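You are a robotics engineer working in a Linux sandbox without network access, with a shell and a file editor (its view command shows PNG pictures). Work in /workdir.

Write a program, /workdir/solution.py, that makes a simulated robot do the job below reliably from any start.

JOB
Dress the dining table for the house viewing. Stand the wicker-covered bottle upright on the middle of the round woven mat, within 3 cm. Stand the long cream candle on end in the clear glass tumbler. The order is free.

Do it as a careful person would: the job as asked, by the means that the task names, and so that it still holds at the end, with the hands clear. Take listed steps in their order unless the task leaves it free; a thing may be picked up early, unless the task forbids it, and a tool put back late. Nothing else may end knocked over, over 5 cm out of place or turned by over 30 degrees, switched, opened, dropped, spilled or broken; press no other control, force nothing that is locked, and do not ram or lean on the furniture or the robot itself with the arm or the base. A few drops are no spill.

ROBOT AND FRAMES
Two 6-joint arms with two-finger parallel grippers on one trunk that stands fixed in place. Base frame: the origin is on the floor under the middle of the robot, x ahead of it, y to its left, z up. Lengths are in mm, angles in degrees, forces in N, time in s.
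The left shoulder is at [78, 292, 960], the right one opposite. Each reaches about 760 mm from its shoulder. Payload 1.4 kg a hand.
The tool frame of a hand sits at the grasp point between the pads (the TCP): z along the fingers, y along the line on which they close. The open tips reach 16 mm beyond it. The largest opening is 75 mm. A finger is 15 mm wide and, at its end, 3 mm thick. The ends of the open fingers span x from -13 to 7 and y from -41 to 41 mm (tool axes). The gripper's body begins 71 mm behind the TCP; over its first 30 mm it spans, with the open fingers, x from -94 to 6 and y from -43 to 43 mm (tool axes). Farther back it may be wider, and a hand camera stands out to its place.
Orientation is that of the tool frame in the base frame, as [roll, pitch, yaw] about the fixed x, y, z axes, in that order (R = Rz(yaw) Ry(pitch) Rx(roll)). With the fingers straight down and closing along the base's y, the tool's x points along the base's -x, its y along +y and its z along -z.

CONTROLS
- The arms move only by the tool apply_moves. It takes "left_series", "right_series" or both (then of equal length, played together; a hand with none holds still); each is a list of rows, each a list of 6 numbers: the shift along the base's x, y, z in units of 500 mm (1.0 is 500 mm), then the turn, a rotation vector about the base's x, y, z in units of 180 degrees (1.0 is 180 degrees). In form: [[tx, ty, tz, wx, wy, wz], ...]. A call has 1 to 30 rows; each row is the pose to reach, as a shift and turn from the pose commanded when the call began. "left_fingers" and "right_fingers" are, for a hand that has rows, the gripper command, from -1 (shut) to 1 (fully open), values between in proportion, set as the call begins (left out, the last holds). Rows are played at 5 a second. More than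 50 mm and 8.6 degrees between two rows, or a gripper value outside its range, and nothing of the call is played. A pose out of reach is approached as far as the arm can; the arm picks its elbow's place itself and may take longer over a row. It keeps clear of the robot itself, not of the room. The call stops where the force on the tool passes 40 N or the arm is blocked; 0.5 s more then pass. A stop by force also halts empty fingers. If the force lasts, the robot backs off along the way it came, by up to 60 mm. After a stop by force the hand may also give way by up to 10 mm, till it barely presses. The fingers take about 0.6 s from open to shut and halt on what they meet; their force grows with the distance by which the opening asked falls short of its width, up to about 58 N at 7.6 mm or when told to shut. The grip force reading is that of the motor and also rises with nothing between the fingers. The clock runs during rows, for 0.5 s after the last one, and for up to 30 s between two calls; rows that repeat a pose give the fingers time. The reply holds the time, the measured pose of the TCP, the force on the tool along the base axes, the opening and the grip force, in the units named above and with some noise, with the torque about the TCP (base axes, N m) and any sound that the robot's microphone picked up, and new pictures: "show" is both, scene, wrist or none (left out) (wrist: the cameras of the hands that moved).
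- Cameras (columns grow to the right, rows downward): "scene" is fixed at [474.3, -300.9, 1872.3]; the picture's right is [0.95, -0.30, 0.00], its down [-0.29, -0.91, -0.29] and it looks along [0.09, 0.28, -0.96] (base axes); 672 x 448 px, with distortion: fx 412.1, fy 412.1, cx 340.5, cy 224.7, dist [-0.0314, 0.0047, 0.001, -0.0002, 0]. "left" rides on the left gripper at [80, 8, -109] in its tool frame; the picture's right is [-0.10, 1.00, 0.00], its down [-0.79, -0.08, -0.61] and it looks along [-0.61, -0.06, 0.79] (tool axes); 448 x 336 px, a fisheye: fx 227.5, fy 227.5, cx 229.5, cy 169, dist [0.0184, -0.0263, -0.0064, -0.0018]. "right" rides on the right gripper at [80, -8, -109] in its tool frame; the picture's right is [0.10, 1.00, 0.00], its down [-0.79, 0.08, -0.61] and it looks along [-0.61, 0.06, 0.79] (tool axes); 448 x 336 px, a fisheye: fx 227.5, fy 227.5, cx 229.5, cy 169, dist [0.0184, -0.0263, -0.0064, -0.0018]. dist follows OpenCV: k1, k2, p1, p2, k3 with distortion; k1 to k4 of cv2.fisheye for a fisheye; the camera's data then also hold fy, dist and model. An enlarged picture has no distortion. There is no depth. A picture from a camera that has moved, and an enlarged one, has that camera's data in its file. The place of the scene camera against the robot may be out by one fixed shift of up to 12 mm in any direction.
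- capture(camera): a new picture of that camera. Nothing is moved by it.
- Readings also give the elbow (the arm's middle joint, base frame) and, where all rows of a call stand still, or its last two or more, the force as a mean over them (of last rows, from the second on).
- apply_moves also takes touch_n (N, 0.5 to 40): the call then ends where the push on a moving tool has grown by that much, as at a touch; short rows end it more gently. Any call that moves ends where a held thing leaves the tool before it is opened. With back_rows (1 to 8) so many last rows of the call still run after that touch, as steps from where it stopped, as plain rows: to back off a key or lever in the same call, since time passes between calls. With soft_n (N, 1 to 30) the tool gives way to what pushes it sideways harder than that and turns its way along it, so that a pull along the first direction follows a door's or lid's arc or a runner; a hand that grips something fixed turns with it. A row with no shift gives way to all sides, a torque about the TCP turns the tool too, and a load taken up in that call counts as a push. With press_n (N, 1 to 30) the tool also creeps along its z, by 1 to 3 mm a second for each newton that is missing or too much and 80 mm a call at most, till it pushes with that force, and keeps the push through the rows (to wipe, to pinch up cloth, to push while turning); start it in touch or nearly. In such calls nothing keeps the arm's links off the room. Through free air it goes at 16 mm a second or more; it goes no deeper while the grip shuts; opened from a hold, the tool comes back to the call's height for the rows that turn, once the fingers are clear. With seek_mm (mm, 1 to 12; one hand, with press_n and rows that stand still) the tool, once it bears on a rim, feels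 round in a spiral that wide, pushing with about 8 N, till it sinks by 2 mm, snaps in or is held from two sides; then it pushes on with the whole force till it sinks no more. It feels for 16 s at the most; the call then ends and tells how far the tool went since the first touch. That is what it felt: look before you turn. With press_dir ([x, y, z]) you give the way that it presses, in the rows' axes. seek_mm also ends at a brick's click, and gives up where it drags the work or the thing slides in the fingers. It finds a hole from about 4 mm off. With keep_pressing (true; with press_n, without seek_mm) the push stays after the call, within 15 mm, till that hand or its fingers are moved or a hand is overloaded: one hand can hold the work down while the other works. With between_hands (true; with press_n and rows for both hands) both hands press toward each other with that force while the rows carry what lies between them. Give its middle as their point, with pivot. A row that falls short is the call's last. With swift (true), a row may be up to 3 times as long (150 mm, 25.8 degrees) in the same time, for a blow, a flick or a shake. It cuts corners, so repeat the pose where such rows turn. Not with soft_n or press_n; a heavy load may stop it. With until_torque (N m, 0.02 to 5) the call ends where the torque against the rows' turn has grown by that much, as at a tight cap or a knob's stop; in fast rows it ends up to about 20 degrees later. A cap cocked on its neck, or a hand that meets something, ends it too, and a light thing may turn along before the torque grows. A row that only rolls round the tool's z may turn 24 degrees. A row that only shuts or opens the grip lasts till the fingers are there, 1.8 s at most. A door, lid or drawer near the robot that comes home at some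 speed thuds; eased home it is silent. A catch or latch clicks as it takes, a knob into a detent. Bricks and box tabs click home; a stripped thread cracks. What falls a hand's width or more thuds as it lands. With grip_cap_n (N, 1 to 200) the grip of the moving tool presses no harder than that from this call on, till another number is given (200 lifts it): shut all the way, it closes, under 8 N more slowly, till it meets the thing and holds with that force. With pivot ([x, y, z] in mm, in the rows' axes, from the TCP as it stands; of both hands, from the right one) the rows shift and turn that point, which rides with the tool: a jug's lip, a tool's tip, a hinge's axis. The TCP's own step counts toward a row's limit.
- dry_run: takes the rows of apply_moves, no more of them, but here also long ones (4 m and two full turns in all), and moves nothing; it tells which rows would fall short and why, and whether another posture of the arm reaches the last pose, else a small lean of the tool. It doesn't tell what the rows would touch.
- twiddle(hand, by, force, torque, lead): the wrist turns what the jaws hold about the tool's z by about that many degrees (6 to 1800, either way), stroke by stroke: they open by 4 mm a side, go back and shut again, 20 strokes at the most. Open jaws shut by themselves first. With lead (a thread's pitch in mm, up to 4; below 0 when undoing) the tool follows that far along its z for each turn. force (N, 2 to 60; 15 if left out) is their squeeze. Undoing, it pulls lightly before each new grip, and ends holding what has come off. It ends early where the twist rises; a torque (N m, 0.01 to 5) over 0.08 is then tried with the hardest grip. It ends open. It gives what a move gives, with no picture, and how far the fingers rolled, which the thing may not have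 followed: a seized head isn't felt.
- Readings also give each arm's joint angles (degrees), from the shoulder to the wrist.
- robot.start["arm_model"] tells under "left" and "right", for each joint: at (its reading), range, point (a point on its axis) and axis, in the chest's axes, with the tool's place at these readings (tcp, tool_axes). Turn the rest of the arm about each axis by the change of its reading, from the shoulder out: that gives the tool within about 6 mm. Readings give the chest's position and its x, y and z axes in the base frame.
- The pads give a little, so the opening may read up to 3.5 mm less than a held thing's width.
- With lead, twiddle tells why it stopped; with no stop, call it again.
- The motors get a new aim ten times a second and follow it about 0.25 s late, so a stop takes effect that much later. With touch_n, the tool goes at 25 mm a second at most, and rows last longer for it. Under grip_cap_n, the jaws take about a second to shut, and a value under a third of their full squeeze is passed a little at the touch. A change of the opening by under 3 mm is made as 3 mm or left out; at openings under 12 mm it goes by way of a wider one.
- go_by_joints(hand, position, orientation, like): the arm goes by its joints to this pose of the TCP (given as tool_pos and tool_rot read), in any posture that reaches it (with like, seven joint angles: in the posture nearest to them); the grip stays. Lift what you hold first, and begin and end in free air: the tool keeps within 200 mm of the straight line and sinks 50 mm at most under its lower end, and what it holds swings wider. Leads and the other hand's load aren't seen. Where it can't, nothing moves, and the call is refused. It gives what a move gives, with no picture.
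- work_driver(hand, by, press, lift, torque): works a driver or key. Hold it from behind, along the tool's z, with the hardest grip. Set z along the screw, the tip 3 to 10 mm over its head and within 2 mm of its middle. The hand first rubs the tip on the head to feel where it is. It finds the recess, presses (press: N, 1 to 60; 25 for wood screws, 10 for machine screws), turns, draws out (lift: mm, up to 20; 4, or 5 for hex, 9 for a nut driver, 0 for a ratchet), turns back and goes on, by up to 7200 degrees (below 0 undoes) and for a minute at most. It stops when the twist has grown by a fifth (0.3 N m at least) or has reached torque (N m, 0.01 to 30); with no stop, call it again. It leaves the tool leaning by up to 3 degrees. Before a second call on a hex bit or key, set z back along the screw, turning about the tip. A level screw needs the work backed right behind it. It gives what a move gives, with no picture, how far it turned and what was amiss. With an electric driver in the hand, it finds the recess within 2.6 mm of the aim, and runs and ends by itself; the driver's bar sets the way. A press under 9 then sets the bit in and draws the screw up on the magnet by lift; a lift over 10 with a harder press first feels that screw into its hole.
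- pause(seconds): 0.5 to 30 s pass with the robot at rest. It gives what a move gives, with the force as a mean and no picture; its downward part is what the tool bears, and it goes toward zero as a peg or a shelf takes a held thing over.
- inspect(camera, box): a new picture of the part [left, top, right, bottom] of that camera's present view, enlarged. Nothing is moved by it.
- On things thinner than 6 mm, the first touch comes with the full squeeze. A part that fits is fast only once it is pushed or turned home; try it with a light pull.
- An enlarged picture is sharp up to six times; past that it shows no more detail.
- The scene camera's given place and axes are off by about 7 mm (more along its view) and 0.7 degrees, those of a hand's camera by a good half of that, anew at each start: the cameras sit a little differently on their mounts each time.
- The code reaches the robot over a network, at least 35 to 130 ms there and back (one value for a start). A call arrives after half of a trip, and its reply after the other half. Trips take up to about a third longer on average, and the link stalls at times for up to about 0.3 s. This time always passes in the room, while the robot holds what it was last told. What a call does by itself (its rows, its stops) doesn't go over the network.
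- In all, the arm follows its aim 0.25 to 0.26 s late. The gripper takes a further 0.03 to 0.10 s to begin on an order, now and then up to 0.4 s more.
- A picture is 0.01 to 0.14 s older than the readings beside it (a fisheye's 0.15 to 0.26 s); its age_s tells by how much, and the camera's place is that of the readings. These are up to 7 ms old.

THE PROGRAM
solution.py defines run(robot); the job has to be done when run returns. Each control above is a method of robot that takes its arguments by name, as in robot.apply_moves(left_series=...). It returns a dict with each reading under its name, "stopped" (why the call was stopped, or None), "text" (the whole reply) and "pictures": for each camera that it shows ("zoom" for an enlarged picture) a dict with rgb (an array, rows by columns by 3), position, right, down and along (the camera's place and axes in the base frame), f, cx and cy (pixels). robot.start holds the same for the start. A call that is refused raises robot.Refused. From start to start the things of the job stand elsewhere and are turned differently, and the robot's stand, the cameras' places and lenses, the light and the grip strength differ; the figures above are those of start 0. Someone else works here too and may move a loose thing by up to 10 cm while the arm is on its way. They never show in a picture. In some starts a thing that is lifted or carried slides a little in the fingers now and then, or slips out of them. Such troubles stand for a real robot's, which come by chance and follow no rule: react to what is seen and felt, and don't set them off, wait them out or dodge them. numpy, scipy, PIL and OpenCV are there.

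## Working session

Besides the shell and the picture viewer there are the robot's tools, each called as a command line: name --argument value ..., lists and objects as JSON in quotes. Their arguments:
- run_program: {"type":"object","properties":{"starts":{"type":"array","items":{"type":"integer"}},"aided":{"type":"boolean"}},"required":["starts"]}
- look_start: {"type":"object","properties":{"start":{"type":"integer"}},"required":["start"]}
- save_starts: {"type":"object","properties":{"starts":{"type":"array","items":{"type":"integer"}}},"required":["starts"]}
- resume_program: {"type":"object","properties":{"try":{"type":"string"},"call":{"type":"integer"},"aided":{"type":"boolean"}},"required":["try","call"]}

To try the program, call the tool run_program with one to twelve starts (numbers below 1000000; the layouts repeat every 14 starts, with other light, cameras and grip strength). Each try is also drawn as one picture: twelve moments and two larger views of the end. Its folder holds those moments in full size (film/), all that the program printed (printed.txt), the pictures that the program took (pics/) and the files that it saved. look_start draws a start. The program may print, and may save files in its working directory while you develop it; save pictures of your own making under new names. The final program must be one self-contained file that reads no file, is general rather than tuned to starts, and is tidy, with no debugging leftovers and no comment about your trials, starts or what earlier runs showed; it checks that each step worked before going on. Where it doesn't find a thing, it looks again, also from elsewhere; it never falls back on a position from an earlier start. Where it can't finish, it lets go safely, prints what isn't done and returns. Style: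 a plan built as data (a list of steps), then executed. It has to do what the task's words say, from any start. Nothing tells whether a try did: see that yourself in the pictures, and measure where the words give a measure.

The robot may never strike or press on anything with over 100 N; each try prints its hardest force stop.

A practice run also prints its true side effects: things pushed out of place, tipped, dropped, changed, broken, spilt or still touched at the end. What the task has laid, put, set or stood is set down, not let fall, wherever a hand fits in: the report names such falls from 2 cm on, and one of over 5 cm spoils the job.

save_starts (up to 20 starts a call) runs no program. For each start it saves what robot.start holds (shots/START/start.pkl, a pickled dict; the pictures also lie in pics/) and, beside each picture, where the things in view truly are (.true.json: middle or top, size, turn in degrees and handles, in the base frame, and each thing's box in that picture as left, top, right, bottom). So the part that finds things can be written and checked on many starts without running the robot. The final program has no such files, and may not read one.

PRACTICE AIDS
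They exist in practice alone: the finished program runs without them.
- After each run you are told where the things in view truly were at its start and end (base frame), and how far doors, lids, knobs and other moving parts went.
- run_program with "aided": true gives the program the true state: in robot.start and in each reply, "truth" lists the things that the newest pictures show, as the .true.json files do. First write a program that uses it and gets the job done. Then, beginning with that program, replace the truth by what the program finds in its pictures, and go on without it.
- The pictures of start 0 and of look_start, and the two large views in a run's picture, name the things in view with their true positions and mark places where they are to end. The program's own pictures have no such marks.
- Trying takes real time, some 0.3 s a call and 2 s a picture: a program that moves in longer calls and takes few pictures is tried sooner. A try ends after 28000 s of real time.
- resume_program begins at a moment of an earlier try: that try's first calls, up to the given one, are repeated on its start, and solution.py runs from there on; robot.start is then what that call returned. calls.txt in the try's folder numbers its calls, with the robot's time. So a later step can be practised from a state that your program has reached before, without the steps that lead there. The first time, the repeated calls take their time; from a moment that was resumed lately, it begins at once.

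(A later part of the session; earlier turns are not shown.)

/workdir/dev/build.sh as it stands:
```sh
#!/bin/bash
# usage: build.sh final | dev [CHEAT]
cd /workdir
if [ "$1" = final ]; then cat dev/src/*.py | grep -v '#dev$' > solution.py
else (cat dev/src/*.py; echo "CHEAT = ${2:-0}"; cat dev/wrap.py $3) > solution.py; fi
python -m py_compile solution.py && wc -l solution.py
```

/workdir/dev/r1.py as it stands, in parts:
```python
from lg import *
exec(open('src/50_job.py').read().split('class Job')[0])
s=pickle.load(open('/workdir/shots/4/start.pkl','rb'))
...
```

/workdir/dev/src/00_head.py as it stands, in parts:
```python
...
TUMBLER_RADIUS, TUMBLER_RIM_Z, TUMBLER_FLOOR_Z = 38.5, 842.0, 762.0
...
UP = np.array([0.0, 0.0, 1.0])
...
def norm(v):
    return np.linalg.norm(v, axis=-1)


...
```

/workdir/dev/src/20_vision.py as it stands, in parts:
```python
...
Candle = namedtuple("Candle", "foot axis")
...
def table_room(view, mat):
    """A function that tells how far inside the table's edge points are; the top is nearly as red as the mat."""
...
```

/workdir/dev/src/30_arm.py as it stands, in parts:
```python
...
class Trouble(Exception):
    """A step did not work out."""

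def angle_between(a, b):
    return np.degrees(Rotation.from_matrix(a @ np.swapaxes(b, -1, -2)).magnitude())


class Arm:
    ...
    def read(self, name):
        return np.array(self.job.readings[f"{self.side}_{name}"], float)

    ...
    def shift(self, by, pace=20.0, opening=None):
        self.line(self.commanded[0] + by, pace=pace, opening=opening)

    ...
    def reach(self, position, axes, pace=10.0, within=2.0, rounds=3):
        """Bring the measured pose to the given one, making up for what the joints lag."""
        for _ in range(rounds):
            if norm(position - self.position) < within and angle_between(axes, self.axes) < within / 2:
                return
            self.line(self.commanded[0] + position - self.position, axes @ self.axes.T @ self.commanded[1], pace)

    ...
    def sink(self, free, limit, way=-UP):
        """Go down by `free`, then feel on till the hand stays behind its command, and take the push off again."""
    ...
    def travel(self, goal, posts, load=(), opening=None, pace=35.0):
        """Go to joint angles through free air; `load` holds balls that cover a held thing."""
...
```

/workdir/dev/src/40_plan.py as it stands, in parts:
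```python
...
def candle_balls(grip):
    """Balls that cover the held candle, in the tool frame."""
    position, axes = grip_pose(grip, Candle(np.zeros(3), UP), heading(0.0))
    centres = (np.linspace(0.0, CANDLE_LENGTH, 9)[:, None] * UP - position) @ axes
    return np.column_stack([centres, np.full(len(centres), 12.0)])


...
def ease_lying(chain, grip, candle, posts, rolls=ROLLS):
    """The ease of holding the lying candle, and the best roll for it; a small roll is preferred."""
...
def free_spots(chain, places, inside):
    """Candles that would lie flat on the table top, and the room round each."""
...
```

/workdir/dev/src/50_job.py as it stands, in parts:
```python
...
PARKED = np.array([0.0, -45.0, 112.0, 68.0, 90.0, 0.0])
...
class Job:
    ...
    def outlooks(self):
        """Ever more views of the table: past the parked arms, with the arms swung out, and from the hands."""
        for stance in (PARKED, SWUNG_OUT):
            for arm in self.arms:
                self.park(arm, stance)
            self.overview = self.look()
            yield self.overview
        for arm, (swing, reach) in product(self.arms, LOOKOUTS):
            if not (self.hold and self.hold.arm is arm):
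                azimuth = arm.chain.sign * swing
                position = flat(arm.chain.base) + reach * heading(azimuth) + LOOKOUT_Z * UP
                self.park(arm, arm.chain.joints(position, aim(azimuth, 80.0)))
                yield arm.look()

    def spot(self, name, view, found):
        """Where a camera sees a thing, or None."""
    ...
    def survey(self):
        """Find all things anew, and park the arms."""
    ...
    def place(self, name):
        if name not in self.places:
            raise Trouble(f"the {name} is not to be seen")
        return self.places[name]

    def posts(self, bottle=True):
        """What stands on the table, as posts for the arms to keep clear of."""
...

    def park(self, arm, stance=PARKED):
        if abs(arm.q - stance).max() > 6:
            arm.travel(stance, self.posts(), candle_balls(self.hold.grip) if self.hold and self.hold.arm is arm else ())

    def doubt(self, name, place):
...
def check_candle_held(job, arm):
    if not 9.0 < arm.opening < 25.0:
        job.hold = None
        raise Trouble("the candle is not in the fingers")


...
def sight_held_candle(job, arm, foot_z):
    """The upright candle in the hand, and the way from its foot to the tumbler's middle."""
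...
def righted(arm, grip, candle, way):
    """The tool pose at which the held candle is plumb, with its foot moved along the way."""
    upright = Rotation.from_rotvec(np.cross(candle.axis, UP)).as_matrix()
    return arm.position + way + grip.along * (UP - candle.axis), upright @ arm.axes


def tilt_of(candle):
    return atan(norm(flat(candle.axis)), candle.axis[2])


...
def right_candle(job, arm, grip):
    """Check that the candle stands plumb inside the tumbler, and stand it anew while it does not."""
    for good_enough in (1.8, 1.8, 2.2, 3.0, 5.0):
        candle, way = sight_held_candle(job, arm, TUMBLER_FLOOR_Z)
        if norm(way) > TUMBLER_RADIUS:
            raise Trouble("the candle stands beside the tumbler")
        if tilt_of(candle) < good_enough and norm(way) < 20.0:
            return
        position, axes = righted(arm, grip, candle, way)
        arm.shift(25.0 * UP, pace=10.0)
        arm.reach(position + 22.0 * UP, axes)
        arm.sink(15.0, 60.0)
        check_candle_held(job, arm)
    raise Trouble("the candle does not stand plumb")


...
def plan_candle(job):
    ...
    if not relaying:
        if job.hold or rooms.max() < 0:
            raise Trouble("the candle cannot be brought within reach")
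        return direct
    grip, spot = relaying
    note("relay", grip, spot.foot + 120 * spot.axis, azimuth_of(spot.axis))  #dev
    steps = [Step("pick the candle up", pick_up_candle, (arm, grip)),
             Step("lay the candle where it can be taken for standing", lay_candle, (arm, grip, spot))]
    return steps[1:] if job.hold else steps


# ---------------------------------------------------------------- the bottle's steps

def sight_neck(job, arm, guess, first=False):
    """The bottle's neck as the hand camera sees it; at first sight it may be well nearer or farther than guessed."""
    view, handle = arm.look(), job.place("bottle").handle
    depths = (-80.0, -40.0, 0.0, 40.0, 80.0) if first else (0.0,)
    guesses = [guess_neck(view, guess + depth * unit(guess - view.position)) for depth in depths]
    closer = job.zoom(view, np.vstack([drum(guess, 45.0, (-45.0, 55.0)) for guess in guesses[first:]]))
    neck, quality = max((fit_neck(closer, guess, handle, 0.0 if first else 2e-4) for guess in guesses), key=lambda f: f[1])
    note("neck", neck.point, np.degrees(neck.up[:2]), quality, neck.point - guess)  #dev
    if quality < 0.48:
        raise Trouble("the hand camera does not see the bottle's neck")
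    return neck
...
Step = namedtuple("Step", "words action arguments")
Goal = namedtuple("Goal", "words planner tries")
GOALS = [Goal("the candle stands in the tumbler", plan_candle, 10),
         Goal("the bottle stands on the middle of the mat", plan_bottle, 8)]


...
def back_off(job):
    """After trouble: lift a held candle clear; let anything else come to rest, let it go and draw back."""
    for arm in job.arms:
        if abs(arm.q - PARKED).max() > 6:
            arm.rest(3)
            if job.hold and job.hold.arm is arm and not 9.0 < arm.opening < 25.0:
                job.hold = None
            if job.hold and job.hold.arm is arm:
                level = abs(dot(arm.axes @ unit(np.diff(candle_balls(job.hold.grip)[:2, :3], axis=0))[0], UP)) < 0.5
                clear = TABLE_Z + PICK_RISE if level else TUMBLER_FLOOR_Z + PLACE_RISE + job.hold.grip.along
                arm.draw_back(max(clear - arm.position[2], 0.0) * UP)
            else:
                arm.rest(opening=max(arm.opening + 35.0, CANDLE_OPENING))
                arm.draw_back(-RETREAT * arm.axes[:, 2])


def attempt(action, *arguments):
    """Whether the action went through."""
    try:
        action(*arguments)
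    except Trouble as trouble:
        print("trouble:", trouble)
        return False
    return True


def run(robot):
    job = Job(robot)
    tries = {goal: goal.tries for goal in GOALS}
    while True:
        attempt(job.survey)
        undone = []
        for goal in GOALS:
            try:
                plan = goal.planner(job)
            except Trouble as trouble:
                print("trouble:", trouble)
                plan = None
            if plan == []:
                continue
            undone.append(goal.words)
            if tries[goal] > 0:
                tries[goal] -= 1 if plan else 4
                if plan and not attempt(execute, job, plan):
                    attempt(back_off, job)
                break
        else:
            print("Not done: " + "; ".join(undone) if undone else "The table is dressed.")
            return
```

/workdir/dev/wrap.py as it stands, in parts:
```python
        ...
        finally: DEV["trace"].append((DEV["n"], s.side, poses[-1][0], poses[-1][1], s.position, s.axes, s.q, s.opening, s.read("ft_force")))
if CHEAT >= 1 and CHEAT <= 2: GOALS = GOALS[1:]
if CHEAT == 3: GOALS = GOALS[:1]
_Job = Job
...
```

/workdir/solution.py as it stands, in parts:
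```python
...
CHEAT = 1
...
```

View /workdir/dev/m1.png

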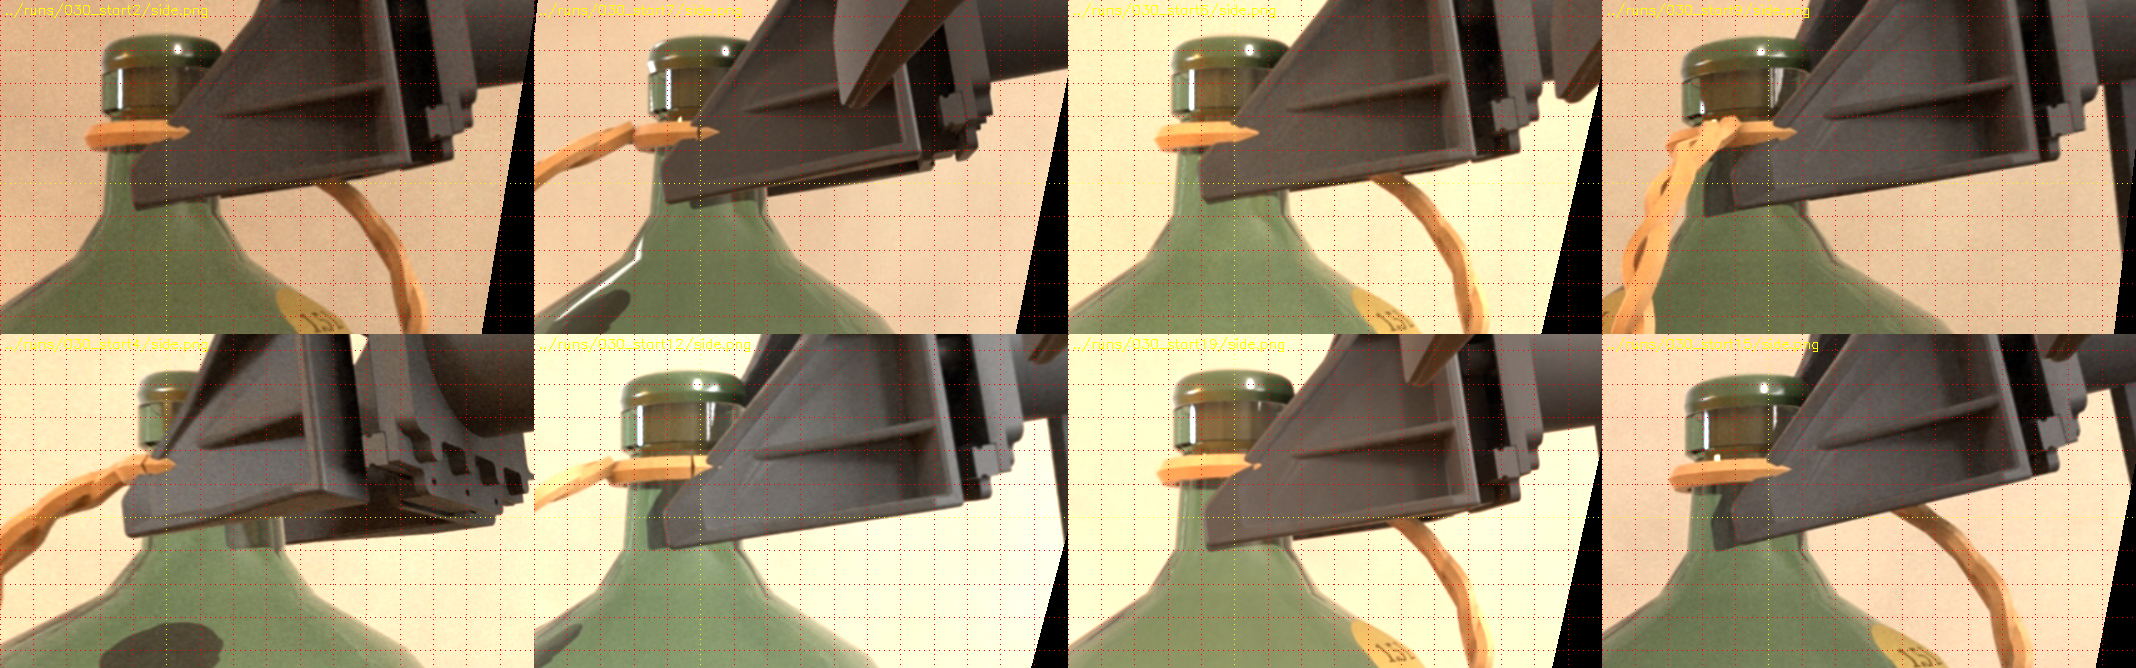

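```bash
cd /workdir/dev && python - <<'EOF'
import re
p='src/50_job.py'; s=open(p).read()

s=s.replace('''    def park(self, arm, stance=PARKED):
        if abs(arm.q - stance).max() > 6:
            arm.travel(stance, self.posts(), candle_balls(self.hold.grip) if self.hold and self.hold.arm is arm else ())
''','''    def holds(self, arm):
        return self.hold is not None and self.hold.arm is arm

    def park(self, arm, stance=PARKED):
        """Bring an arm to a stance, if it can be done in three goes."""
        for _ in range(3):
            if abs(arm.q - stance).max() > 6:
                attempt(arm.travel, stance, self.posts(), candle_balls(self.hold.grip) if self.holds(arm) else ())
''')
s=s.replace("            if not (self.hold and self.hold.arm is arm):\n","            if not self.holds(arm):\n")

s=s.replace('''    """Check that the candle stands plumb inside the tumbler, and stand it anew while it does not."""
    for good_enough in (1.8, 1.8, 2.2, 3.0, 5.0):
        candle, way = sight_held_candle(job, arm, TUMBLER_FLOOR_Z)
        if norm(way) > TUMBLER_RADIUS:
            raise Trouble("the candle stands beside the tumbler")
        if tilt_of(candle) < good_enough and norm(way) < 20.0:
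            return
        position, axes = righted(arm, grip, candle, way)
        arm.shift(25.0 * UP, pace=10.0)
        arm.reach(position + 22.0 * UP, axes)
        arm.sink(15.0, 60.0)
        check_candle_held(job, arm)
''','''    """Check that the candle stands inside the tumbler, and tilt it about its foot till it is plumb."""
    for good_enough in (1.2, 1.5, 1.8, 2.2, 3.0, 5.0):
        candle, way = sight_held_candle(job, arm, TUMBLER_FLOOR_Z)
        if norm(way) > TUMBLER_RADIUS:
            raise Trouble("the candle stands beside the tumbler")
        if norm(way) > 21.0:
            position, axes = righted(arm, grip, candle, way)
            arm.shift(25.0 * UP, pace=10.0)
            arm.reach(position + 22.0 * UP, axes)
            arm.sink(15.0, 60.0)
        elif tilt_of(candle) > good_enough:
            arm.reach(*righted(arm, grip, candle, 0.0), within=1.6)
        else:
            return
        check_candle_held(job, arm)
''')

s=s.replace('''    return steps[1:] if job.hold else steps

''','''    return steps[1:] if job.hold else steps


def plan_laying_down(job):
    """Lay a candle that is still in the hand on any free spot."""
    if not job.hold:
        return []
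    arm, grip = job.hold.arm, job.hold.grip
    spots, room = free_spots(arm.chain, job.places, table_room(job.overview, job.place("mat")))
    if not len(room):
        raise Trouble("there is no room to lay the candle down")
    best = np.argmax(ease_lying(arm.chain, grip, spots, job.posts())[0] + 0.25 * np.minimum(room, 60.0))
    return [Step("lay the candle down", lay_candle, (arm, grip, Candle(spots.foot[best], spots.axis[best])))]

''')
s=s.replace('''GOALS = [Goal("the candle stands in the tumbler", plan_candle, 10),
''','''GOALS = [Goal("the candle stands in the tumbler", plan_candle, 10),
         Goal("the hands are empty", plan_laying_down, 3),
''')
s=s.replace('''            if job.hold and job.hold.arm is arm and not 9.0 < arm.opening < 25.0:
                job.hold = None
            if job.hold and job.hold.arm is arm:
''','''            if job.holds(arm):
                attempt(check_candle_held, job, arm)
            if job.holds(arm):
''')
old=s[s.index('def attempt(action'):s.index('def run(robot)')]
s=s.replace(old,'')
s=s.replace("        attempt(job.survey)\n","        job.survey()\n")
open(p,'w').write(s)

p='src/30_arm.py'; s=open(p).read()
s=s.replace('''def angle_between(a, b):''',old+'''def angle_between(a, b):''')
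open(p,'w').write(s)

p='wrap.py'; s=open(p).read()
s=s.replace("if CHEAT >= 1 and CHEAT <= 2: GOALS = GOALS[1:]","if CHEAT >= 1 and CHEAT <= 2: GOALS = GOALS[2:]").replace("if CHEAT == 3: GOALS = GOALS[:1]","if CHEAT == 3: GOALS = GOALS[:2]")
open(p,'w').write(s)
EOF
./build.sh dev 0
```

```text
1522 solution.py
```

run_program --starts '[100,101,102,103,104,105,106,107,108,109,110,111]' --aided true

```text
start 100: the program ran to its end; ended at 198 s after 155 calls; force stops 0; side effects: none; picture: runs/031_start100/film.png
truly, at the start (base frame, mm): wicker demijohn middle [499.0, -290.0, 883.0], turned -90.0 degrees; round seagrass mat middle [443.0, 8.0, 759.0], turned 175.0 degrees; dinner candle middle [529.0, 364.0, 761.0], turned 12.0 degrees; tumbler middle [383.0, 483.0, 796.0], turned -120.0 degrees; green stopper middle [500.0, -290.0, 1014.0], turned -90.0 degrees; woven place mat middle [495.0, 35.0, 752.0], its own corners [[350.0, -176.0, 753.0], [649.0, -179.0, 753.0], [633.0, 249.0, 753.0], [328.0, 220.0, 753.0]], 94% lying open
truly, at the end (base frame, mm): wicker demijohn middle [432.0, 4.0, 895.0], turned -56.0 degrees; round seagrass mat middle [443.0, 8.0, 759.0], turned 175.0 degrees; dinner candle middle [388.0, 485.0, 882.0], turned 125.0 degrees; tumbler middle [383.0, 483.0, 796.0], turned -120.0 degrees; green stopper middle [433.0, 5.0, 1026.0], turned -56.0 degrees

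start 101: the program ran to its end; ended at 173 s after 142 calls; force stops 0; side effects: none; picture: runs/031_start101/film.png
truly, at the start (base frame, mm): wicker demijohn middle [451.0, -340.0, 883.0], turned 44.0 degrees; round seagrass mat middle [541.0, 8.0, 759.0], turned -91.0 degrees; dinner candle middle [565.0, 324.0, 761.0], turned 14.0 degrees; tumbler middle [496.0, 496.0, 796.0], turned 169.0 degrees; green stopper middle [450.0, -339.0, 1014.0], turned 44.0 degrees; padded stool middle [115.0, -575.0, 331.0], turned -98.0 degrees; woven place mat middle [549.0, 26.0, 752.0], its own corners [[409.0, -202.0, 753.0], [690.0, -183.0, 753.0], [691.0, 246.0, 753.0], [382.0, 218.0, 753.0]], 93% lying open
truly, at the end (base frame, mm): wicker demijohn middle [536.0, 9.0, 895.0], turned 100.0 degrees; round seagrass mat middle [542.0, 9.0, 759.0], turned -90.0 degrees; dinner candle middle [496.0, 498.0, 882.0], turned 173.0 degrees; tumbler middle [496.0, 496.0, 796.0], turned 169.0 degrees; green stopper middle [535.0, 9.0, 1027.0], turned 100.0 degrees

start 102: the program ran to its end; ended at 224 s after 173 calls; force stops 0; side effects: none; picture: runs/031_start102/film.png
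truly, at the start (base frame, mm): wicker demijohn middle [434.0, -386.0, 883.0], turned 46.0 degrees; round seagrass mat middle [541.0, -42.0, 759.0], turned -91.0 degrees; dinner candle middle [489.0, 251.0, 761.0], turned 12.0 degrees; tumbler middle [488.0, 373.0, 796.0], turned -148.0 degrees; green stopper middle [433.0, -385.0, 1014.0], turned 46.0 degrees; padded stool middle [115.0, -625.0, 331.0], turned -98.0 degrees; woven place mat middle [549.0, -24.0, 752.0], its own corners [[409.0, -252.0, 753.0], [690.0, -233.0, 753.0], [691.0, 196.0, 753.0], [382.0, 168.0, 753.0]], 93% lying open
truly, at the end (base frame, mm): wicker demijohn middle [540.0, -38.0, 895.0], turned 109.0 degrees; round seagrass mat middle [541.0, -41.0, 759.0], turned -91.0 degrees; dinner candle middle [487.0, 380.0, 882.0], turned 146.0 degrees; tumbler middle [488.0, 373.0, 796.0], turned -148.0 degrees; green stopper middle [539.0, -38.0, 1028.0], turned 123.0 degrees
trouble: stopped in row 9 (right hand): the held thing left the tool; the commanded pose is now the measured o

start 103: the program ran to its end; ended at 208 s after 170 calls; force stops 0; side effects: none; picture: runs/031_start103/film.png
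truly, at the start (base frame, mm): wicker demijohn middle [549.0, -340.0, 883.0], turned -90.0 degrees; round seagrass mat middle [541.0, -42.0, 759.0], turned -91.0 degrees; dinner candle middle [554.0, 273.0, 761.0], turned 10.0 degrees; tumbler middle [500.0, 385.0, 796.0], turned -145.0 degrees; green stopper middle [550.0, -340.0, 1014.0], turned -90.0 degrees; woven place mat middle [548.0, -25.0, 752.0], its own corners [[409.0, -253.0, 753.0], [686.0, -234.0, 753.0], [690.0, 196.0, 753.0], [382.0, 169.0, 753.0]], 94% lying open
truly, at the end (base frame, mm): wicker demijohn middle [540.0, -33.0, 895.0], turned -65.0 degrees; round seagrass mat middle [541.0, -42.0, 759.0], turned -91.0 degrees; dinner candle middle [508.0, 396.0, 882.0], turned 167.0 degrees; tumbler middle [500.0, 385.0, 796.0], turned -145.0 degrees; green stopper middle [541.0, -32.0, 1027.0], turned -65.0 degrees
trouble: the candle may have been moved
trouble: the candle may have been moved

start 104: the program ran to its end; ended at 124 s after 95 calls; force stops 0; side effects: none; picture: runs/031_start104/film.png
truly, at the start (base frame, mm): wicker demijohn middle [499.0, -340.0, 883.0], turned -90.0 degrees; round seagrass mat middle [491.0, -42.0, 759.0], turned -91.0 degrees; dinner candle middle [342.0, 303.0, 761.0], turned -131.0 degrees; tumbler middle [496.0, 371.0, 796.0], turned 25.0 degrees; green stopper middle [500.0, -340.0, 1014.0], turned -90.0 degrees; woven place mat middle [498.0, -25.0, 752.0], its own corners [[359.0, -253.0, 753.0], [636.0, -234.0, 753.0], [640.0, 196.0, 753.0], [332.0, 169.0, 753.0]], 94% lying open
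truly, at the end (base frame, mm): wicker demijohn middle [481.0, -42.0, 895.0], turned -61.0 degrees; round seagrass mat middle [487.0, -45.0, 759.0], turned -90.0 degrees; dinner candle middle [496.0, 374.0, 882.0], turned 126.0 degrees; tumbler middle [496.0, 371.0, 796.0], turned 25.0 degrees; green stopper middle [482.0, -41.0, 1027.0], turned -61.0 degrees

start 105: the program ran to its end; ended at 191 s after 155 calls; force stops 0; side effects: none; picture: runs/031_start105/film.png
truly, at the start (base frame, mm): wicker demijohn middle [524.0, -376.0, 883.0], turned 83.0 degrees; round seagrass mat middle [576.0, 8.0, 759.0], turned 1.0 degrees; dinner candle middle [484.0, 276.0, 761.0], turned 179.0 degrees; tumbler middle [589.0, 454.0, 796.0], turned 59.0 degrees; green stopper middle [523.0, -376.0, 1014.0], turned 83.0 degrees; padded stool middle [165.0, -625.0, 331.0], turned -98.0 degrees
truly, at the end (base frame, mm): wicker demijohn middle [571.0, 14.0, 895.0], turned 134.0 degrees; round seagrass mat middle [576.0, 8.0, 759.0], turned 0.0 degrees; dinner candle middle [592.0, 466.0, 882.0], turned 157.0 degrees; tumbler middle [589.0, 454.0, 796.0], turned 59.0 degrees; green stopper middle [570.0, 13.0, 1027.0], turned 134.0 degrees

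start 106: the program ran to its end; ended at 119 s after 95 calls; force stops 0; side effects: none; picture: runs/031_start106/film.png
truly, at the start (base frame, mm): wicker demijohn middle [499.0, -290.0, 883.0], turned -90.0 degrees; round seagrass mat middle [491.0, 8.0, 759.0], turned -91.0 degrees; dinner candle middle [422.0, 403.0, 761.0], turned 177.0 degrees; tumbler middle [479.0, 510.0, 796.0], turned -86.0 degrees; green stopper middle [500.0, -290.0, 1014.0], turned -90.0 degrees; woven place mat middle [498.0, 25.0, 752.0], its own corners [[359.0, -203.0, 753.0], [636.0, -184.0, 753.0], [640.0, 246.0, 753.0], [332.0, 219.0, 753.0]], 94% lying open
truly, at the end (base frame, mm): wicker demijohn middle [491.0, -2.0, 895.0], turned -61.0 degrees; round seagrass mat middle [491.0, 8.0, 759.0], turned -91.0 degrees; dinner candle middle [480.0, 518.0, 882.0], turned 147.0 degrees; tumbler middle [479.0, 510.0, 796.0], turned -85.0 degrees; green stopper middle [492.0, -1.0, 1027.0], turned -61.0 degrees

start 107: the program ran to its end; ended at 128 s after 107 calls; force stops 0; side effects: none; picture: runs/031_start107/film.png
truly, at the start (base frame, mm): wicker demijohn middle [447.0, -392.0, 883.0], turned 152.0 degrees; round seagrass mat middle [541.0, -42.0, 759.0], turned -91.0 degrees; dinner candle middle [493.0, 290.0, 761.0], turned -176.0 degrees; tumbler middle [535.0, 403.0, 796.0], turned -79.0 degrees; green stopper middle [446.0, -393.0, 1014.0], turned 152.0 degrees; padded stool middle [115.0, -625.0, 331.0], turned -98.0 degrees; woven place mat middle [548.0, -24.0, 752.0], its own corners [[408.0, -252.0, 753.0], [689.0, -232.0, 753.0], [689.0, 198.0, 753.0], [382.0, 169.0, 753.0]], 94% lying open
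truly, at the end (base frame, mm): wicker demijohn middle [535.0, -44.0, 895.0], turned 159.0 degrees; round seagrass mat middle [542.0, -42.0, 759.0], turned -91.0 degrees; dinner candle middle [536.0, 406.0, 882.0], turned 135.0 degrees; tumbler middle [535.0, 403.0, 796.0], turned -79.0 degrees; green stopper middle [535.0, -45.0, 1027.0], turned 159.0 degrees

start 108: the program ran to its end; ended at 243 s after 187 calls; force stops 0; side effects: none; picture: runs/031_start108/film.png
truly, at the start (base frame, mm): wicker demijohn middle [488.0, -390.0, 883.0], turned -163.0 degrees; round seagrass mat middle [503.0, -47.0, 759.0], turned 88.0 degrees; dinner candle middle [575.0, 237.0, 761.0], turned 6.0 degrees; tumbler middle [460.0, 372.0, 796.0], turned -10.0 degrees; green stopper middle [488.0, -391.0, 1014.0], turned -163.0 degrees; padded stool middle [165.0, -625.0, 331.0], turned -98.0 degrees
truly, at the end (base frame, mm): wicker demijohn middle [489.0, -49.0, 895.0], turned -75.0 degrees; round seagrass mat middle [503.0, -47.0, 759.0], turned 88.0 degrees; dinner candle middle [465.0, 382.0, 882.0], turned 108.0 degrees; tumbler middle [460.0, 372.0, 796.0], turned -10.0 degrees; green stopper middle [491.0, -49.0, 1026.0], turned -75.0 degrees
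trouble: the candle may have been moved

start 109: the program ran to its end; ended at 187 s after 157 calls; force stops 0; side effects: none; picture: runs/031_start109/film.png
truly, at the start (base frame, mm): wicker demijohn middle [599.0, -340.0, 883.0], turned -90.0 degrees; round seagrass mat middle [591.0, -42.0, 759.0], turned -91.0 degrees; dinner candle middle [474.0, 343.0, 761.0], turned -1.0 degrees; tumbler middle [504.0, 460.0, 796.0], turned -6.0 degrees; green stopper middle [600.0, -340.0, 1014.0], turned -90.0 degrees; padded stool middle [165.0, -625.0, 331.0], turned -98.0 degrees
truly, at the end (base frame, mm): wicker demijohn middle [578.0, -41.0, 895.0], turned -67.0 degrees; round seagrass mat middle [593.0, -41.0, 759.0], turned -91.0 degrees; dinner candle middle [513.0, 458.0, 882.0], turned 105.0 degrees; tumbler middle [504.0, 460.0, 796.0], turned -6.0 degrees; green stopper middle [578.0, -41.0, 1027.0], turned -67.0 degrees

start 110: the program ran to its end; ended at 186 s after 151 calls; force stops 0; side effects: none; picture: runs/031_start110/film.png
truly, at the start (base frame, mm): wicker demijohn middle [418.0, -350.0, 883.0], turned 98.0 degrees; round seagrass mat middle [491.0, -42.0, 759.0], turned -91.0 degrees; dinner candle middle [448.0, 293.0, 761.0], turned -3.0 degrees; tumbler middle [375.0, 449.0, 796.0], turned -81.0 degrees; green stopper middle [417.0, -350.0, 1014.0], turned 98.0 degrees; woven place mat middle [498.0, -25.0, 752.0], its own corners [[359.0, -253.0, 753.0], [636.0, -234.0, 753.0], [640.0, 196.0, 753.0], [332.0, 169.0, 753.0]], 94% lying open
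truly, at the end (base frame, mm): wicker demijohn middle [486.0, -47.0, 895.0], turned 113.0 degrees; round seagrass mat middle [491.0, -43.0, 759.0], turned -91.0 degrees; dinner candle middle [383.0, 444.0, 882.0], turned 175.0 degrees; tumbler middle [375.0, 449.0, 796.0], turned -81.0 degrees; green stopper middle [485.0, -47.0, 1027.0], turned 113.0 degrees

start 111: the program ran to its end; ended at 187 s after 143 calls; force stops 0; side effects: none; picture: runs/031_start111/film.png
truly, at the start (base frame, mm): wicker demijohn middle [452.0, -325.0, 883.0], turned -63.0 degrees; round seagrass mat middle [460.0, 70.0, 759.0], turned 179.0 degrees; dinner candle middle [386.0, 319.0, 761.0], turned -25.0 degrees; tumbler middle [505.0, 493.0, 796.0], turned -79.0 degrees; green stopper middle [453.0, -325.0, 1014.0], turned -63.0 degrees; woven place mat middle [547.0, 26.0, 752.0], its own corners [[402.0, -203.0, 753.0], [701.0, -183.0, 753.0], [694.0, 242.0, 753.0], [376.0, 228.0, 753.0]], 100% lying open
truly, at the end (base frame, mm): wicker demijohn middle [454.0, 84.0, 895.0], turned -49.0 degrees; round seagrass mat middle [462.0, 70.0, 759.0], turned 179.0 degrees; dinner candle middle [507.0, 511.0, 882.0], turned 177.0 degrees; tumbler middle [505.0, 493.0, 796.0], turned -79.0 degrees; green stopper middle [456.0, 84.0, 1028.0], turned -57.0 degrees
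trouble: stopped in row 10 (right hand): the held thing left the tool; the commanded pose is now the measured 
trouble: stopped in row 10 (right hand): the held thing left the tool; the commanded pose is now the measured
```

```bash
cd /workdir/runs; for s in 111 103; do echo "=== $s"; grep -v "fingers\|spot \|lags" 031_start$s/notes.txt | cut -c1-170; done
```

```text
=== 111
   #3 t6       TRUE candle [386.0, 319.0, 761.0] -25.00 0 [750.0, 772.0]
   #3 t6       TRUE demi [452.0, -325.0, 883.0] -63.00 0 [750.0, 1016.0]
   #3 t6       TRUE tumbler [505.0, 493.0, 796.0] -79.00 0 [750.0, 842.0]
   #3 t6       TRUE seagrass [460.0, 70.0, 759.0] 179.00 0 [755.0, 763.0]
   #3 t6       TRUE stopper [453.0, -325.0, 1014.0] -63.00 0 [1000.0, 1028.0]
   #6 t6 in tumbler [19.5  0.1  0. ] [  3.3 -25.3] 0.29
   #7 t6 direct (135.00 1.00 10.00) 22.00
pick the candle up
   #9 t14 near candle [392.6 321.7 767.3] -25.08 0.87
   #9 t14 roll 0.00 offset [-1.7  4.1  0. ]
   #11 t17 near candle [390.9 315.8 762. ] -25.36 0.80
   #14 t20 near candle [391.  314.1 760.2] -25.25 0.80
   #27 t33 touch [405.8 307.1 766.1] 136.38
hold the candle upright over the tumbler
   #29 t37 azimuth -5.86
lower the candle into the tumbler
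   #31 t41       TRUE candle [512.0, 494.0, 1000.0] 78.00 90 [879.0, 1121.0]
   #32 t41 rim [-0.1  0.2  0. ] 0.90
   #32 t41 held candle [-5.6 16.8 -0. ] [2. 3.] 0.75 foot z 902.90
   #36 t47       TRUE candle [503.0, 505.0, 1000.0] -158.00 92 [879.0, 1121.0]
   #37 t47 rim [-0.4  0.3  0. ] 0.91
   #37 t47 held candle [-2.2 -0.9 -0. ] [-0.4 -0.2] 0.74 foot z 903.60
   #68 t76 touch [488.7 510.2 919.9] 784.90
set the candle plumb
   #69 t76       TRUE candle [505.0, 506.0, 883.0] -150.00 93 [761.0, 1004.0]
   #70 t76 rim [ 0.4 -0.1  0. ] 0.91
   #70 t76 held candle [ -6.  -17.8   0. ] [-2.3 -0.9] 0.75 foot z 762.00
   #72 t79       TRUE candle [507.0, 508.0, 882.0] -148.00 92 [761.0, 1004.0]
   #73 t79 rim [ 0.1 -0.2  0. ] 0.91
   #73 t79 held candle [ -4.1 -17.8   0. ] [-0.4  0.1] 0.76 foot z 762.00
let go of the candle
   #78 t92       TRUE candle [507.0, 511.0, 882.0] 177.00 92 [761.0, 1003.0]
   #81 t92 in tumbler [ 3.8 18.4  0. ] [-0.3  1.4] 0.85
   #81 t92 bottle off by [  -8.  -400.3   -0. ]
   #81 t92 bottle side right 31.23 handle -175.23
reach for the bottle
   #84 t98 neck [ 465.7 -311.7  977. ] [-2.4 -1.4] 0.86 [12.9 21.1 -5. ]
   #87 t103 neck [ 465.  -316.3  969.2] [3.2 3.3] 0.75 [-0.7 -4.6 -7.8]
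   #90 t105 neck [ 467.5 -318.4  969.1] [0.7 1.8] 0.83 [ 2.6 -2.1 -0.1]
   #92 t108 at neck [ 0.9  0.1 -1.1]
grip the bottle's neck
   #93 t111 opening 37.10
set the bottle on the mat
   #94 t113 STOPPED stopped in row 10 (right hand): the held thing left the tool; the commanded pose is now the measured one
trouble: stopped in row 10 (right hand): the held thing left the tool; the commanded pose is now the measured one
   #99 t122       TRUE demi [448.0, -323.0, 883.0] -63.00 0 [750.0, 1016.0]
   #99 t122       TRUE stopper [449.0, -323.0, 1014.0] -63.00 0 [1000.0, 1028.0]
   #102 t122 in tumbler [ 4.7 17.3  0. ] [-0.3  1.4] 0.86
   #102 t122 bottle off by [ -12.5 -397.7   -0. ]
   #102 t122 bottle side right 31.54 handle -175.54
reach for the bottle
   #105 t128 neck [ 461.3 -309.7  977.3] [-3.3 -2. ] 0.87 [12.4 20.7 -4.7]
   #108 t133 neck [ 461.3 -314.   969.2] [3.1 3.3] 0.74 [ 0.1 -4.3 -8.1]
   #111 t135 neck [ 463.9 -315.8  969.7] [0.5 1.5] 0.83 [ 2.6 -1.9  0.5]
   #113 t138 at neck [ 2.3 -0.6  3.2]
grip the bottle's neck
   #114 t141 opening 38.00
set the bottle on the mat
   #115 t143 STOPPED stopped in row 10 (right hand): the held thing left the tool; the commanded pose is now the measured one
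trouble: stopped in row 10 (right hand): the held thing left the tool; the commanded pose is now the measured one
   #120 t152       TRUE demi [443.0, -317.0, 883.0] -65.00 0 [750.0, 1016.0]
   #120 t152       TRUE stopper [444.0, -317.0, 1016.0] -73.00 0 [1002.0, 1030.0]
   #123 t152 in tumbler [ 4.2 17.   0. ] [-0.3  1.5] 0.85
   #123 t152 bottle off by [ -17.8 -392.7   -0. ]
   #123 t152 bottle side right 28.25 handle -175.25
reach for the bottle
   #126 t159 neck [ 448.9 -310.1  969.6] [-2.2 -1.8] 0.79 [  5.8  15.  -12.4]
   #129 t162 neck [ 456.9 -310.6  969.7] [-0.3  1.1] 0.71 [ 8.  -0.5  0.1]
   #133 t166 neck [ 454.7 -314.2  968.2] [0.7 1.1] 0.84 [-2.1 -3.6 -1.5]
   #134 t168 at neck [-1.8 -0.7 -0.6]
grip the bottle's neck
   #135 t170 opening 37.20
set the bottle on the mat
   #136 t177 landed [-1.5  1.3 12.7] heading 43.15 37.20
let go of the bottle
   #140 t186       TRUE demi [454.0, 84.0, 895.0] -49.00 0 [762.0, 1028.0]
   #140 t186       TRUE seagrass [462.0, 70.0, 759.0] 179.00 0 [755.0, 763.0]
   #140 t186       TRUE stopper [456.0, 84.0, 1028.0] -57.00 0 [1014.0, 1042.0]
   #143 t186 in tumbler [ 4.3 17.1  0. ] [-0.3  1.5] 0.85
   #143 t186 bottle off by [-6.3 15.2  0. ]
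The table is dressed.
=== 103
   #3 t6       TRUE candle [554.0, 273.0, 761.0] 10.00 0 [750.0, 772.0]
   #3 t6       TRUE demi [549.0, -340.0, 883.0] -90.00 0 [750.0, 1016.0]
   #3 t6       TRUE tumbler [500.0, 385.0, 796.0] -145.00 0 [750.0, 842.0]
   #3 t6       TRUE seagrass [541.0, -42.0, 759.0] -91.00 0 [756.0, 762.0]
   #3 t6       TRUE stopper [550.0, -340.0, 1014.0] -90.00 0 [1000.0, 1028.0]
   #6 t6 in tumbler [-29.3  42.2   0. ] [  1.8 -30.7] 0.25
   #7 t6 direct (135.00 1.00 10.00) -999.00
   #7 t6 relay (105.00 1.00 -24.00) [400.  303.1 760. ] 90.00
pick the candle up
   #9 t16 near candle [549.4 278.8 766.2] 11.64 0.84
trouble: the candle may have been moved
   #17 t24 in tumbler [-30.6  44.5   0. ] [  2.1 -31. ] 0.25
   #18 t24 direct (135.00 1.00 10.00) -999.00
   #18 t24 relay (105.00 1.00 -24.00) [400.  303.1 760. ] 90.00
pick the candle up
   #20 t34 near candle [550.4 278.9 766.2] 11.80 0.85
   #20 t34 roll 0.00 offset [-33.2 -25.3   0. ]
   #22 t36 near candle [551.9 273.7 765.8] 11.63 0.73
   #24 t38 near candle [552.4 272.5 763.5] 11.67 0.73
   #38 t50 touch [538.3 268.4 768.3] 105.31
lay the candle where it can be taken for standing
   #54 t69 touch [369.4 263.6 768.3] 0.00
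   #59 t79       TRUE candle [369.0, 278.0, 761.0] 89.00 0 [750.0, 772.0]
   #62 t79 in tumbler [-28.7  40.    0. ] [  1.6 -30.4] 0.25
   #63 t79 direct (135.00 1.00 10.00) 22.00
pick the candle up
   #65 t87 near candle [367.7 282.2 765.3] 89.81 0.89
trouble: the candle may have been moved
   #73 t96 in tumbler [-29.4  40.3   0. ] [  1.9 -30.4] 0.25
   #74 t96 direct (135.00 1.00 10.00) 22.00
pick the candle up
   #76 t104 near candle [367.6 282.2 765.9] 89.76 0.90
   #76 t104 roll 0.00 offset [-18.2 -30.5   0. ]
   #78 t107 near candle [367.  282.8 760.3] 89.90 0.79
   #80 t109 near candle [366.6 283.8 758.3] 89.85 0.79
   #92 t120 touch [366.7 300.  764.9] 136.17
hold the candle upright over the tumbler
   #94 t123 azimuth -18.74
lower the candle into the tumbler
   #96 t129       TRUE candle [498.0, 386.0, 1014.0] 139.00 92 [893.0, 1135.0]
   #97 t129 rim [-0.5  0.8  0. ] 0.89
   #97 t129 held candle [ 1.   7.1 -0. ] [-0.5  3.7] 0.79 foot z 900.20
   #101 t134       TRUE candle [502.0, 388.0, 1016.0] -110.00 90 [895.0, 1137.0]
   #102 t134 rim [ 0.5 -0.8  0. ] 0.99
   #102 t134 held candle [-1.8 -4.6 -0. ] [-0.2 -1. ] 0.76 foot z 902.50
   #137 t163 touch [499.3 388.4 903.8] 768.80
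set the candle plumb
   #138 t163       TRUE candle [505.0, 389.0, 883.0] -132.00 92 [761.0, 1004.0]
   #139 t163 rim [-0.2  0.9  0. ] 0.86
   #139 t163 held candle [-12.2  -9.9   0. ] [-2.8 -2. ] 0.73 foot z 762.00
   #141 t166       TRUE candle [510.0, 391.0, 883.0] -98.00 90 [762.0, 1004.0]
   #142 t166 rim [ 0.4 -0.2  0. ] 0.90
   #142 t166 held candle [-10.2  -8.8   0. ] [ 0.5 -0.2] 0.74 foot z 762.00
let go of the candle
   #147 t177       TRUE candle [508.0, 396.0, 882.0] 167.00 92 [761.0, 1003.0]
   #150 t177 in tumbler [9.8 9.2 0. ] [-0.9  2.8] 0.85
   #150 t177 bottle off by [   4.9 -306.9   -0. ]
   #150 t177 bottle side right 4.64 handle -175.64
reach for the bottle
   #153 t182 neck [ 563.2 -346.9  973.2] [1.1 3.2] 0.86 [ -2.2 -17.4  -8.8]
   #156 t186 neck [ 561.6 -341.1  975.4] [-0.8  1.6] 0.72 [-1.6  5.8  2.2]
   #159 t188 neck [ 559.3 -338.7  975.6] [0.4 2.1] 0.77 [-2.3  2.4  0.2]
   #161 t191 at neck [ 1.3 -0.1  0.7]
grip the bottle's neck
   #162 t193 opening 36.80
set the bottle on the mat
   #163 t199 landed [-2.2 -0.1 15.3] heading 29.08 36.80
let go of the bottle
   #167 t207       TRUE demi [540.0, -33.0, 895.0] -65.00 0 [762.0, 1028.0]
   #167 t207       TRUE stopper [541.0, -32.0, 1027.0] -65.00 0 [1012.0, 1041.0]
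   #170 t207 in tumbler [11.7  9.5  0. ] [-0.8  2.8] 0.85
   #170 t207 bottle off by [-3.7  9.3  0. ]
The table is dressed.
```

```bash
cd /workdir/runs; for s in 031_start*; do echo "=== $s"; sed -n '/set the candle plumb/,/let go of the candle/p' $s/notes.txt | grep "held candle\|TRUE" | cut -c1-150;  grep "in tumbler" $s/notes.txt | tail -1; grep "landed\|bottle off" $s/notes.txt; done
```

```text
=== 031_start100
   #123 t146       TRUE candle [387.0, 484.0, 882.0] 154.00 91 [762.0, 1003.0]
   #124 t146 held candle [ 1.6 -6.9  0. ] [ 1.  -1.6] 0.80 foot z 762.00
   #127 t150       TRUE candle [385.0, 487.0, 882.0] 130.00 93 [761.0, 1004.0]
   #128 t150 held candle [ 1.4 -7.3  0. ] [ 0.3 -0. ] 0.79 foot z 762.00
   #155 t197 in tumbler [-1.4  6.9  0. ] [ 1.4 -1.1] 0.59
   #136 t165 bottle off by [  63.4 -295.4   -0. ]
   #148 t188 landed [-0.4 -0.9 15. ] heading 39.53 37.10
   #155 t197 bottle off by [-6.2 -0.8  0. ]
=== 031_start101
   #113 t128       TRUE candle [497.0, 495.0, 883.0] -129.00 91 [761.0, 1004.0]
   #114 t128 held candle [-2.6 -2.4  0. ] [-0.2 -1.1] 0.81 foot z 762.00
   #142 t172 in tumbler [2.3 2.5 0. ] [-0.6  1.1] 0.87
   #122 t140 bottle off by [ -93.8 -351.2   -0. ]
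   #135 t164 landed [-3.1 -0.1 17.1] heading 33.55 37.90
   #142 t172 bottle off by [-10.7   1.5   0. ]
=== 031_start102
   #114 t139       TRUE candle [488.0, 379.0, 882.0] -178.00 91 [761.0, 1004.0]
   #115 t139 held candle [  1.2 -15.    0. ] [-0.7 -2.2] 0.76 foot z 762.00
   #118 t143       TRUE candle [488.0, 383.0, 883.0] 107.00 92 [762.0, 1004.0]
   #119 t143 held candle [  3.4 -11.8   0. ] [0.4 0.9] 0.75 foot z 762.00
   #173 t222 in tumbler [-3.5 12.5  0. ] [-0.2 -1.1] 0.73
   #127 t155 bottle off by [-111.8 -346.7   -0. ]
   #150 t187 bottle off by [-128.8 -350.6   -0. ]
   #166 t214 landed [-3.1 -1.5 13.2] heading 28.07 36.70
   #173 t222 bottle off by [-6.4  1.9  0. ]
=== 031_start103
   #138 t163       TRUE candle [505.0, 389.0, 883.0] -132.00 92 [761.0, 1004.0]
   #139 t163 held candle [-12.2  -9.9   0. ] [-2.8 -2. ] 0.73 foot z 762.00
   #141 t166       TRUE candle [510.0, 391.0, 883.0] -98.00 90 [762.0, 1004.0]
   #142 t166 held candle [-10.2  -8.8   0. ] [ 0.5 -0.2] 0.74 foot z 762.00
   #170 t207 in tumbler [11.7  9.5  0. ] [-0.8  2.8] 0.85
   #150 t177 bottle off by [   4.9 -306.9   -0. ]
   #163 t199 landed [-2.2 -0.1 15.3] heading 29.08 36.80
   #170 t207 bottle off by [-3.7  9.3  0. ]
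=== 031_start104
   #67 t75       TRUE candle [495.0, 376.0, 882.0] 126.00 93 [761.0, 1003.0]
   #68 t75 held candle [-1.3 -1.2  0. ] [-0.7  0.9] 0.93 foot z 762.00
   #95 t123 in tumbler [1.3 1.1 0. ] [-0.1  0.2] 0.96
   #76 t89 bottle off by [  11.9 -301.9   -0. ]
   #88 t113 landed [-0.1  0.2 20.3] heading 31.83 36.50
   #95 t123 bottle off by [-4.5  3.3  0. ]
=== 031_start105
   #123 t141       TRUE candle [588.0, 460.0, 883.0] -153.00 93 [761.0, 1004.0]
   #124 t141 held candle [ -6.1 -10.3   0. ] [-3.1 -1. ] 0.73 foot z 762.00
   #126 t145       TRUE candle [593.0, 463.0, 883.0] -146.00 91 [762.0, 1003.0]
   #127 t145 held candle [ -5.4 -10.5   0. ] [-0.1  0.2] 0.73 foot z 762.00
   #155 t190 in tumbler [ 4.9 10.5  0. ] [-0.4  1.8] 0.80
   #135 t156 bottle off by [ -51.  -394.9   -0. ]
   #148 t181 landed [-1.4 -1.5 18.6] heading 31.72 37.40
   #155 t190 bottle off by [-5.5  2.2  0. ]
=== 031_start106
   #67 t72       TRUE candle [480.0, 516.0, 882.0] -179.00 91 [761.0, 1003.0]
   #68 t72 held candle [-3.7 -7.7  0. ] [-0.5 -0.2] 0.88 foot z 762.00
   #95 t118 in tumbler [3.8 5.9 0. ] [-0.2  0.8] 0.92
   #76 t87 bottle off by [   4.7 -300.9   -0. ]
   #88 t110 landed [-2.5 -1.8  9.4] heading 36.63 37.60
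   #95 t118 bottle off by [-2.4 -8.7  0. ]
=== 031_start107
   #74 t76       TRUE candle [535.0, 404.0, 882.0] 165.00 92 [761.0, 1004.0]
   #75 t76 held candle [-3.   0.7  0. ] [-1.2  0.6] 0.91 foot z 762.00
   #78 t81       TRUE candle [536.0, 404.0, 883.0] -165.00 90 [762.0, 1003.0]
   #79 t81 held candle [-1.6 -2.2  0. ] [ 0.2 -0.3] 0.92 foot z 762.00
   #107 t127 in tumbler [2.6 1.9 0. ] [-0.3  1.2] 0.94
   #87 t94 bottle off by [ -94.7 -351.5   -0. ]
   #100 t118 landed [-2.4 -0.9 15.5] heading 28.48 36.50
   #107 t127 bottle off by [-7.7  1.6  0. ]
=== 031_start108
   #133 t155       TRUE candle [462.0, 381.0, 882.0] 145.00 92 [761.0, 1004.0]
   #134 t155 held candle [-5.  -9.6  0. ] [-1.5  0. ] 0.87 foot z 762.00
   #137 t159       TRUE candle [465.0, 382.0, 883.0] 116.00 92 [762.0, 1004.0]
   #138 t159 held candle [-4.9 -9.6  0. ] [-0.1  0.4] 0.88 foot z 762.00
   #187 t242 in tumbler [4.8 9.9 0. ] [0.2 0.2] 0.82
   #146 t174 bottle off by [  -6.  -346.2   -0. ]
   #159 t199 landed [-1.  -2.6  8.9] heading 28.35 37.60
   #166 t207 bottle off by [-17.2  -4.    0. ]
   #180 t233 landed [-3.  -0.4  1.2] heading 29.45 36.20
   #187 t242 bottle off by [-9.1 -4.5  0. ]
=== 031_start109
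   #124 t137       TRUE candle [512.0, 456.0, 883.0] -160.00 90 [762.0, 1004.0]
   #125 t137 held candle [-6.8 -4.9  0. ] [-0.3 -2.6] 0.75 foot z 762.00
   #128 t142       TRUE candle [512.0, 459.0, 882.0] 114.00 92 [761.0, 1003.0]
   #129 t142 held candle [-4.8 -2.2  0. ] [ 0.6 -0.4] 0.71 foot z 762.00
   #157 t186 in tumbler [5.6 1.2 0. ] [ 0.8 -0.7] 0.79
   #137 t154 bottle off by [  13.4 -301.5   -0. ]
   #150 t178 landed [-4.4 -1.8 12.9] heading 26.85 36.90
   #157 t186 bottle off by [-10.8  -1.4   0. ]
=== 031_start110
   #118 t135       TRUE candle [382.0, 443.0, 882.0] -161.00 92 [761.0, 1004.0]
   #119 t135 held candle [-4.6  0.6  0. ] [ 0.5 -1.8] 0.79 foot z 762.00
   #122 t139       TRUE candle [381.0, 446.0, 882.0] 153.00 93 [761.0, 1004.0]
   #123 t139 held candle [-4.2  0.8  0. ] [-0.1  0.2] 0.79 foot z 762.00
   #151 t185 in tumbler [ 3.4 -1.   0. ] [ 1.1 -0.7] 0.78
   #131 t152 bottle off by [ -73.2 -308.    -0. ]
   #144 t176 landed [-2.  -0.7 15.9] heading 31.30 37.00
   #151 t185 bottle off by [-3.5 -4.1  0. ]
=== 031_start111
   #69 t76       TRUE candle [505.0, 506.0, 883.0] -150.00 93 [761.0, 1004.0]
   #70 t76 held candle [ -6.  -17.8   0. ] [-2.3 -0.9] 0.75 foot z 762.00
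   #72 t79       TRUE candle [507.0, 508.0, 882.0] -148.00 92 [761.0, 1004.0]
   #73 t79 held candle [ -4.1 -17.8   0. ] [-0.4  0.1] 0.76 foot z 762.00
   #143 t186 in tumbler [ 4.3 17.1  0. ] [-0.3  1.5] 0.85
   #81 t92 bottle off by [  -8.  -400.3   -0. ]
   #102 t122 bottle off by [ -12.5 -397.7   -0. ]
   #123 t152 bottle off by [ -17.8 -392.7   -0. ]
   #136 t177 landed [-1.5  1.3 12.7] heading 43.15 37.20
   #143 t186 bottle off by [-6.3 15.2  0. ]
```

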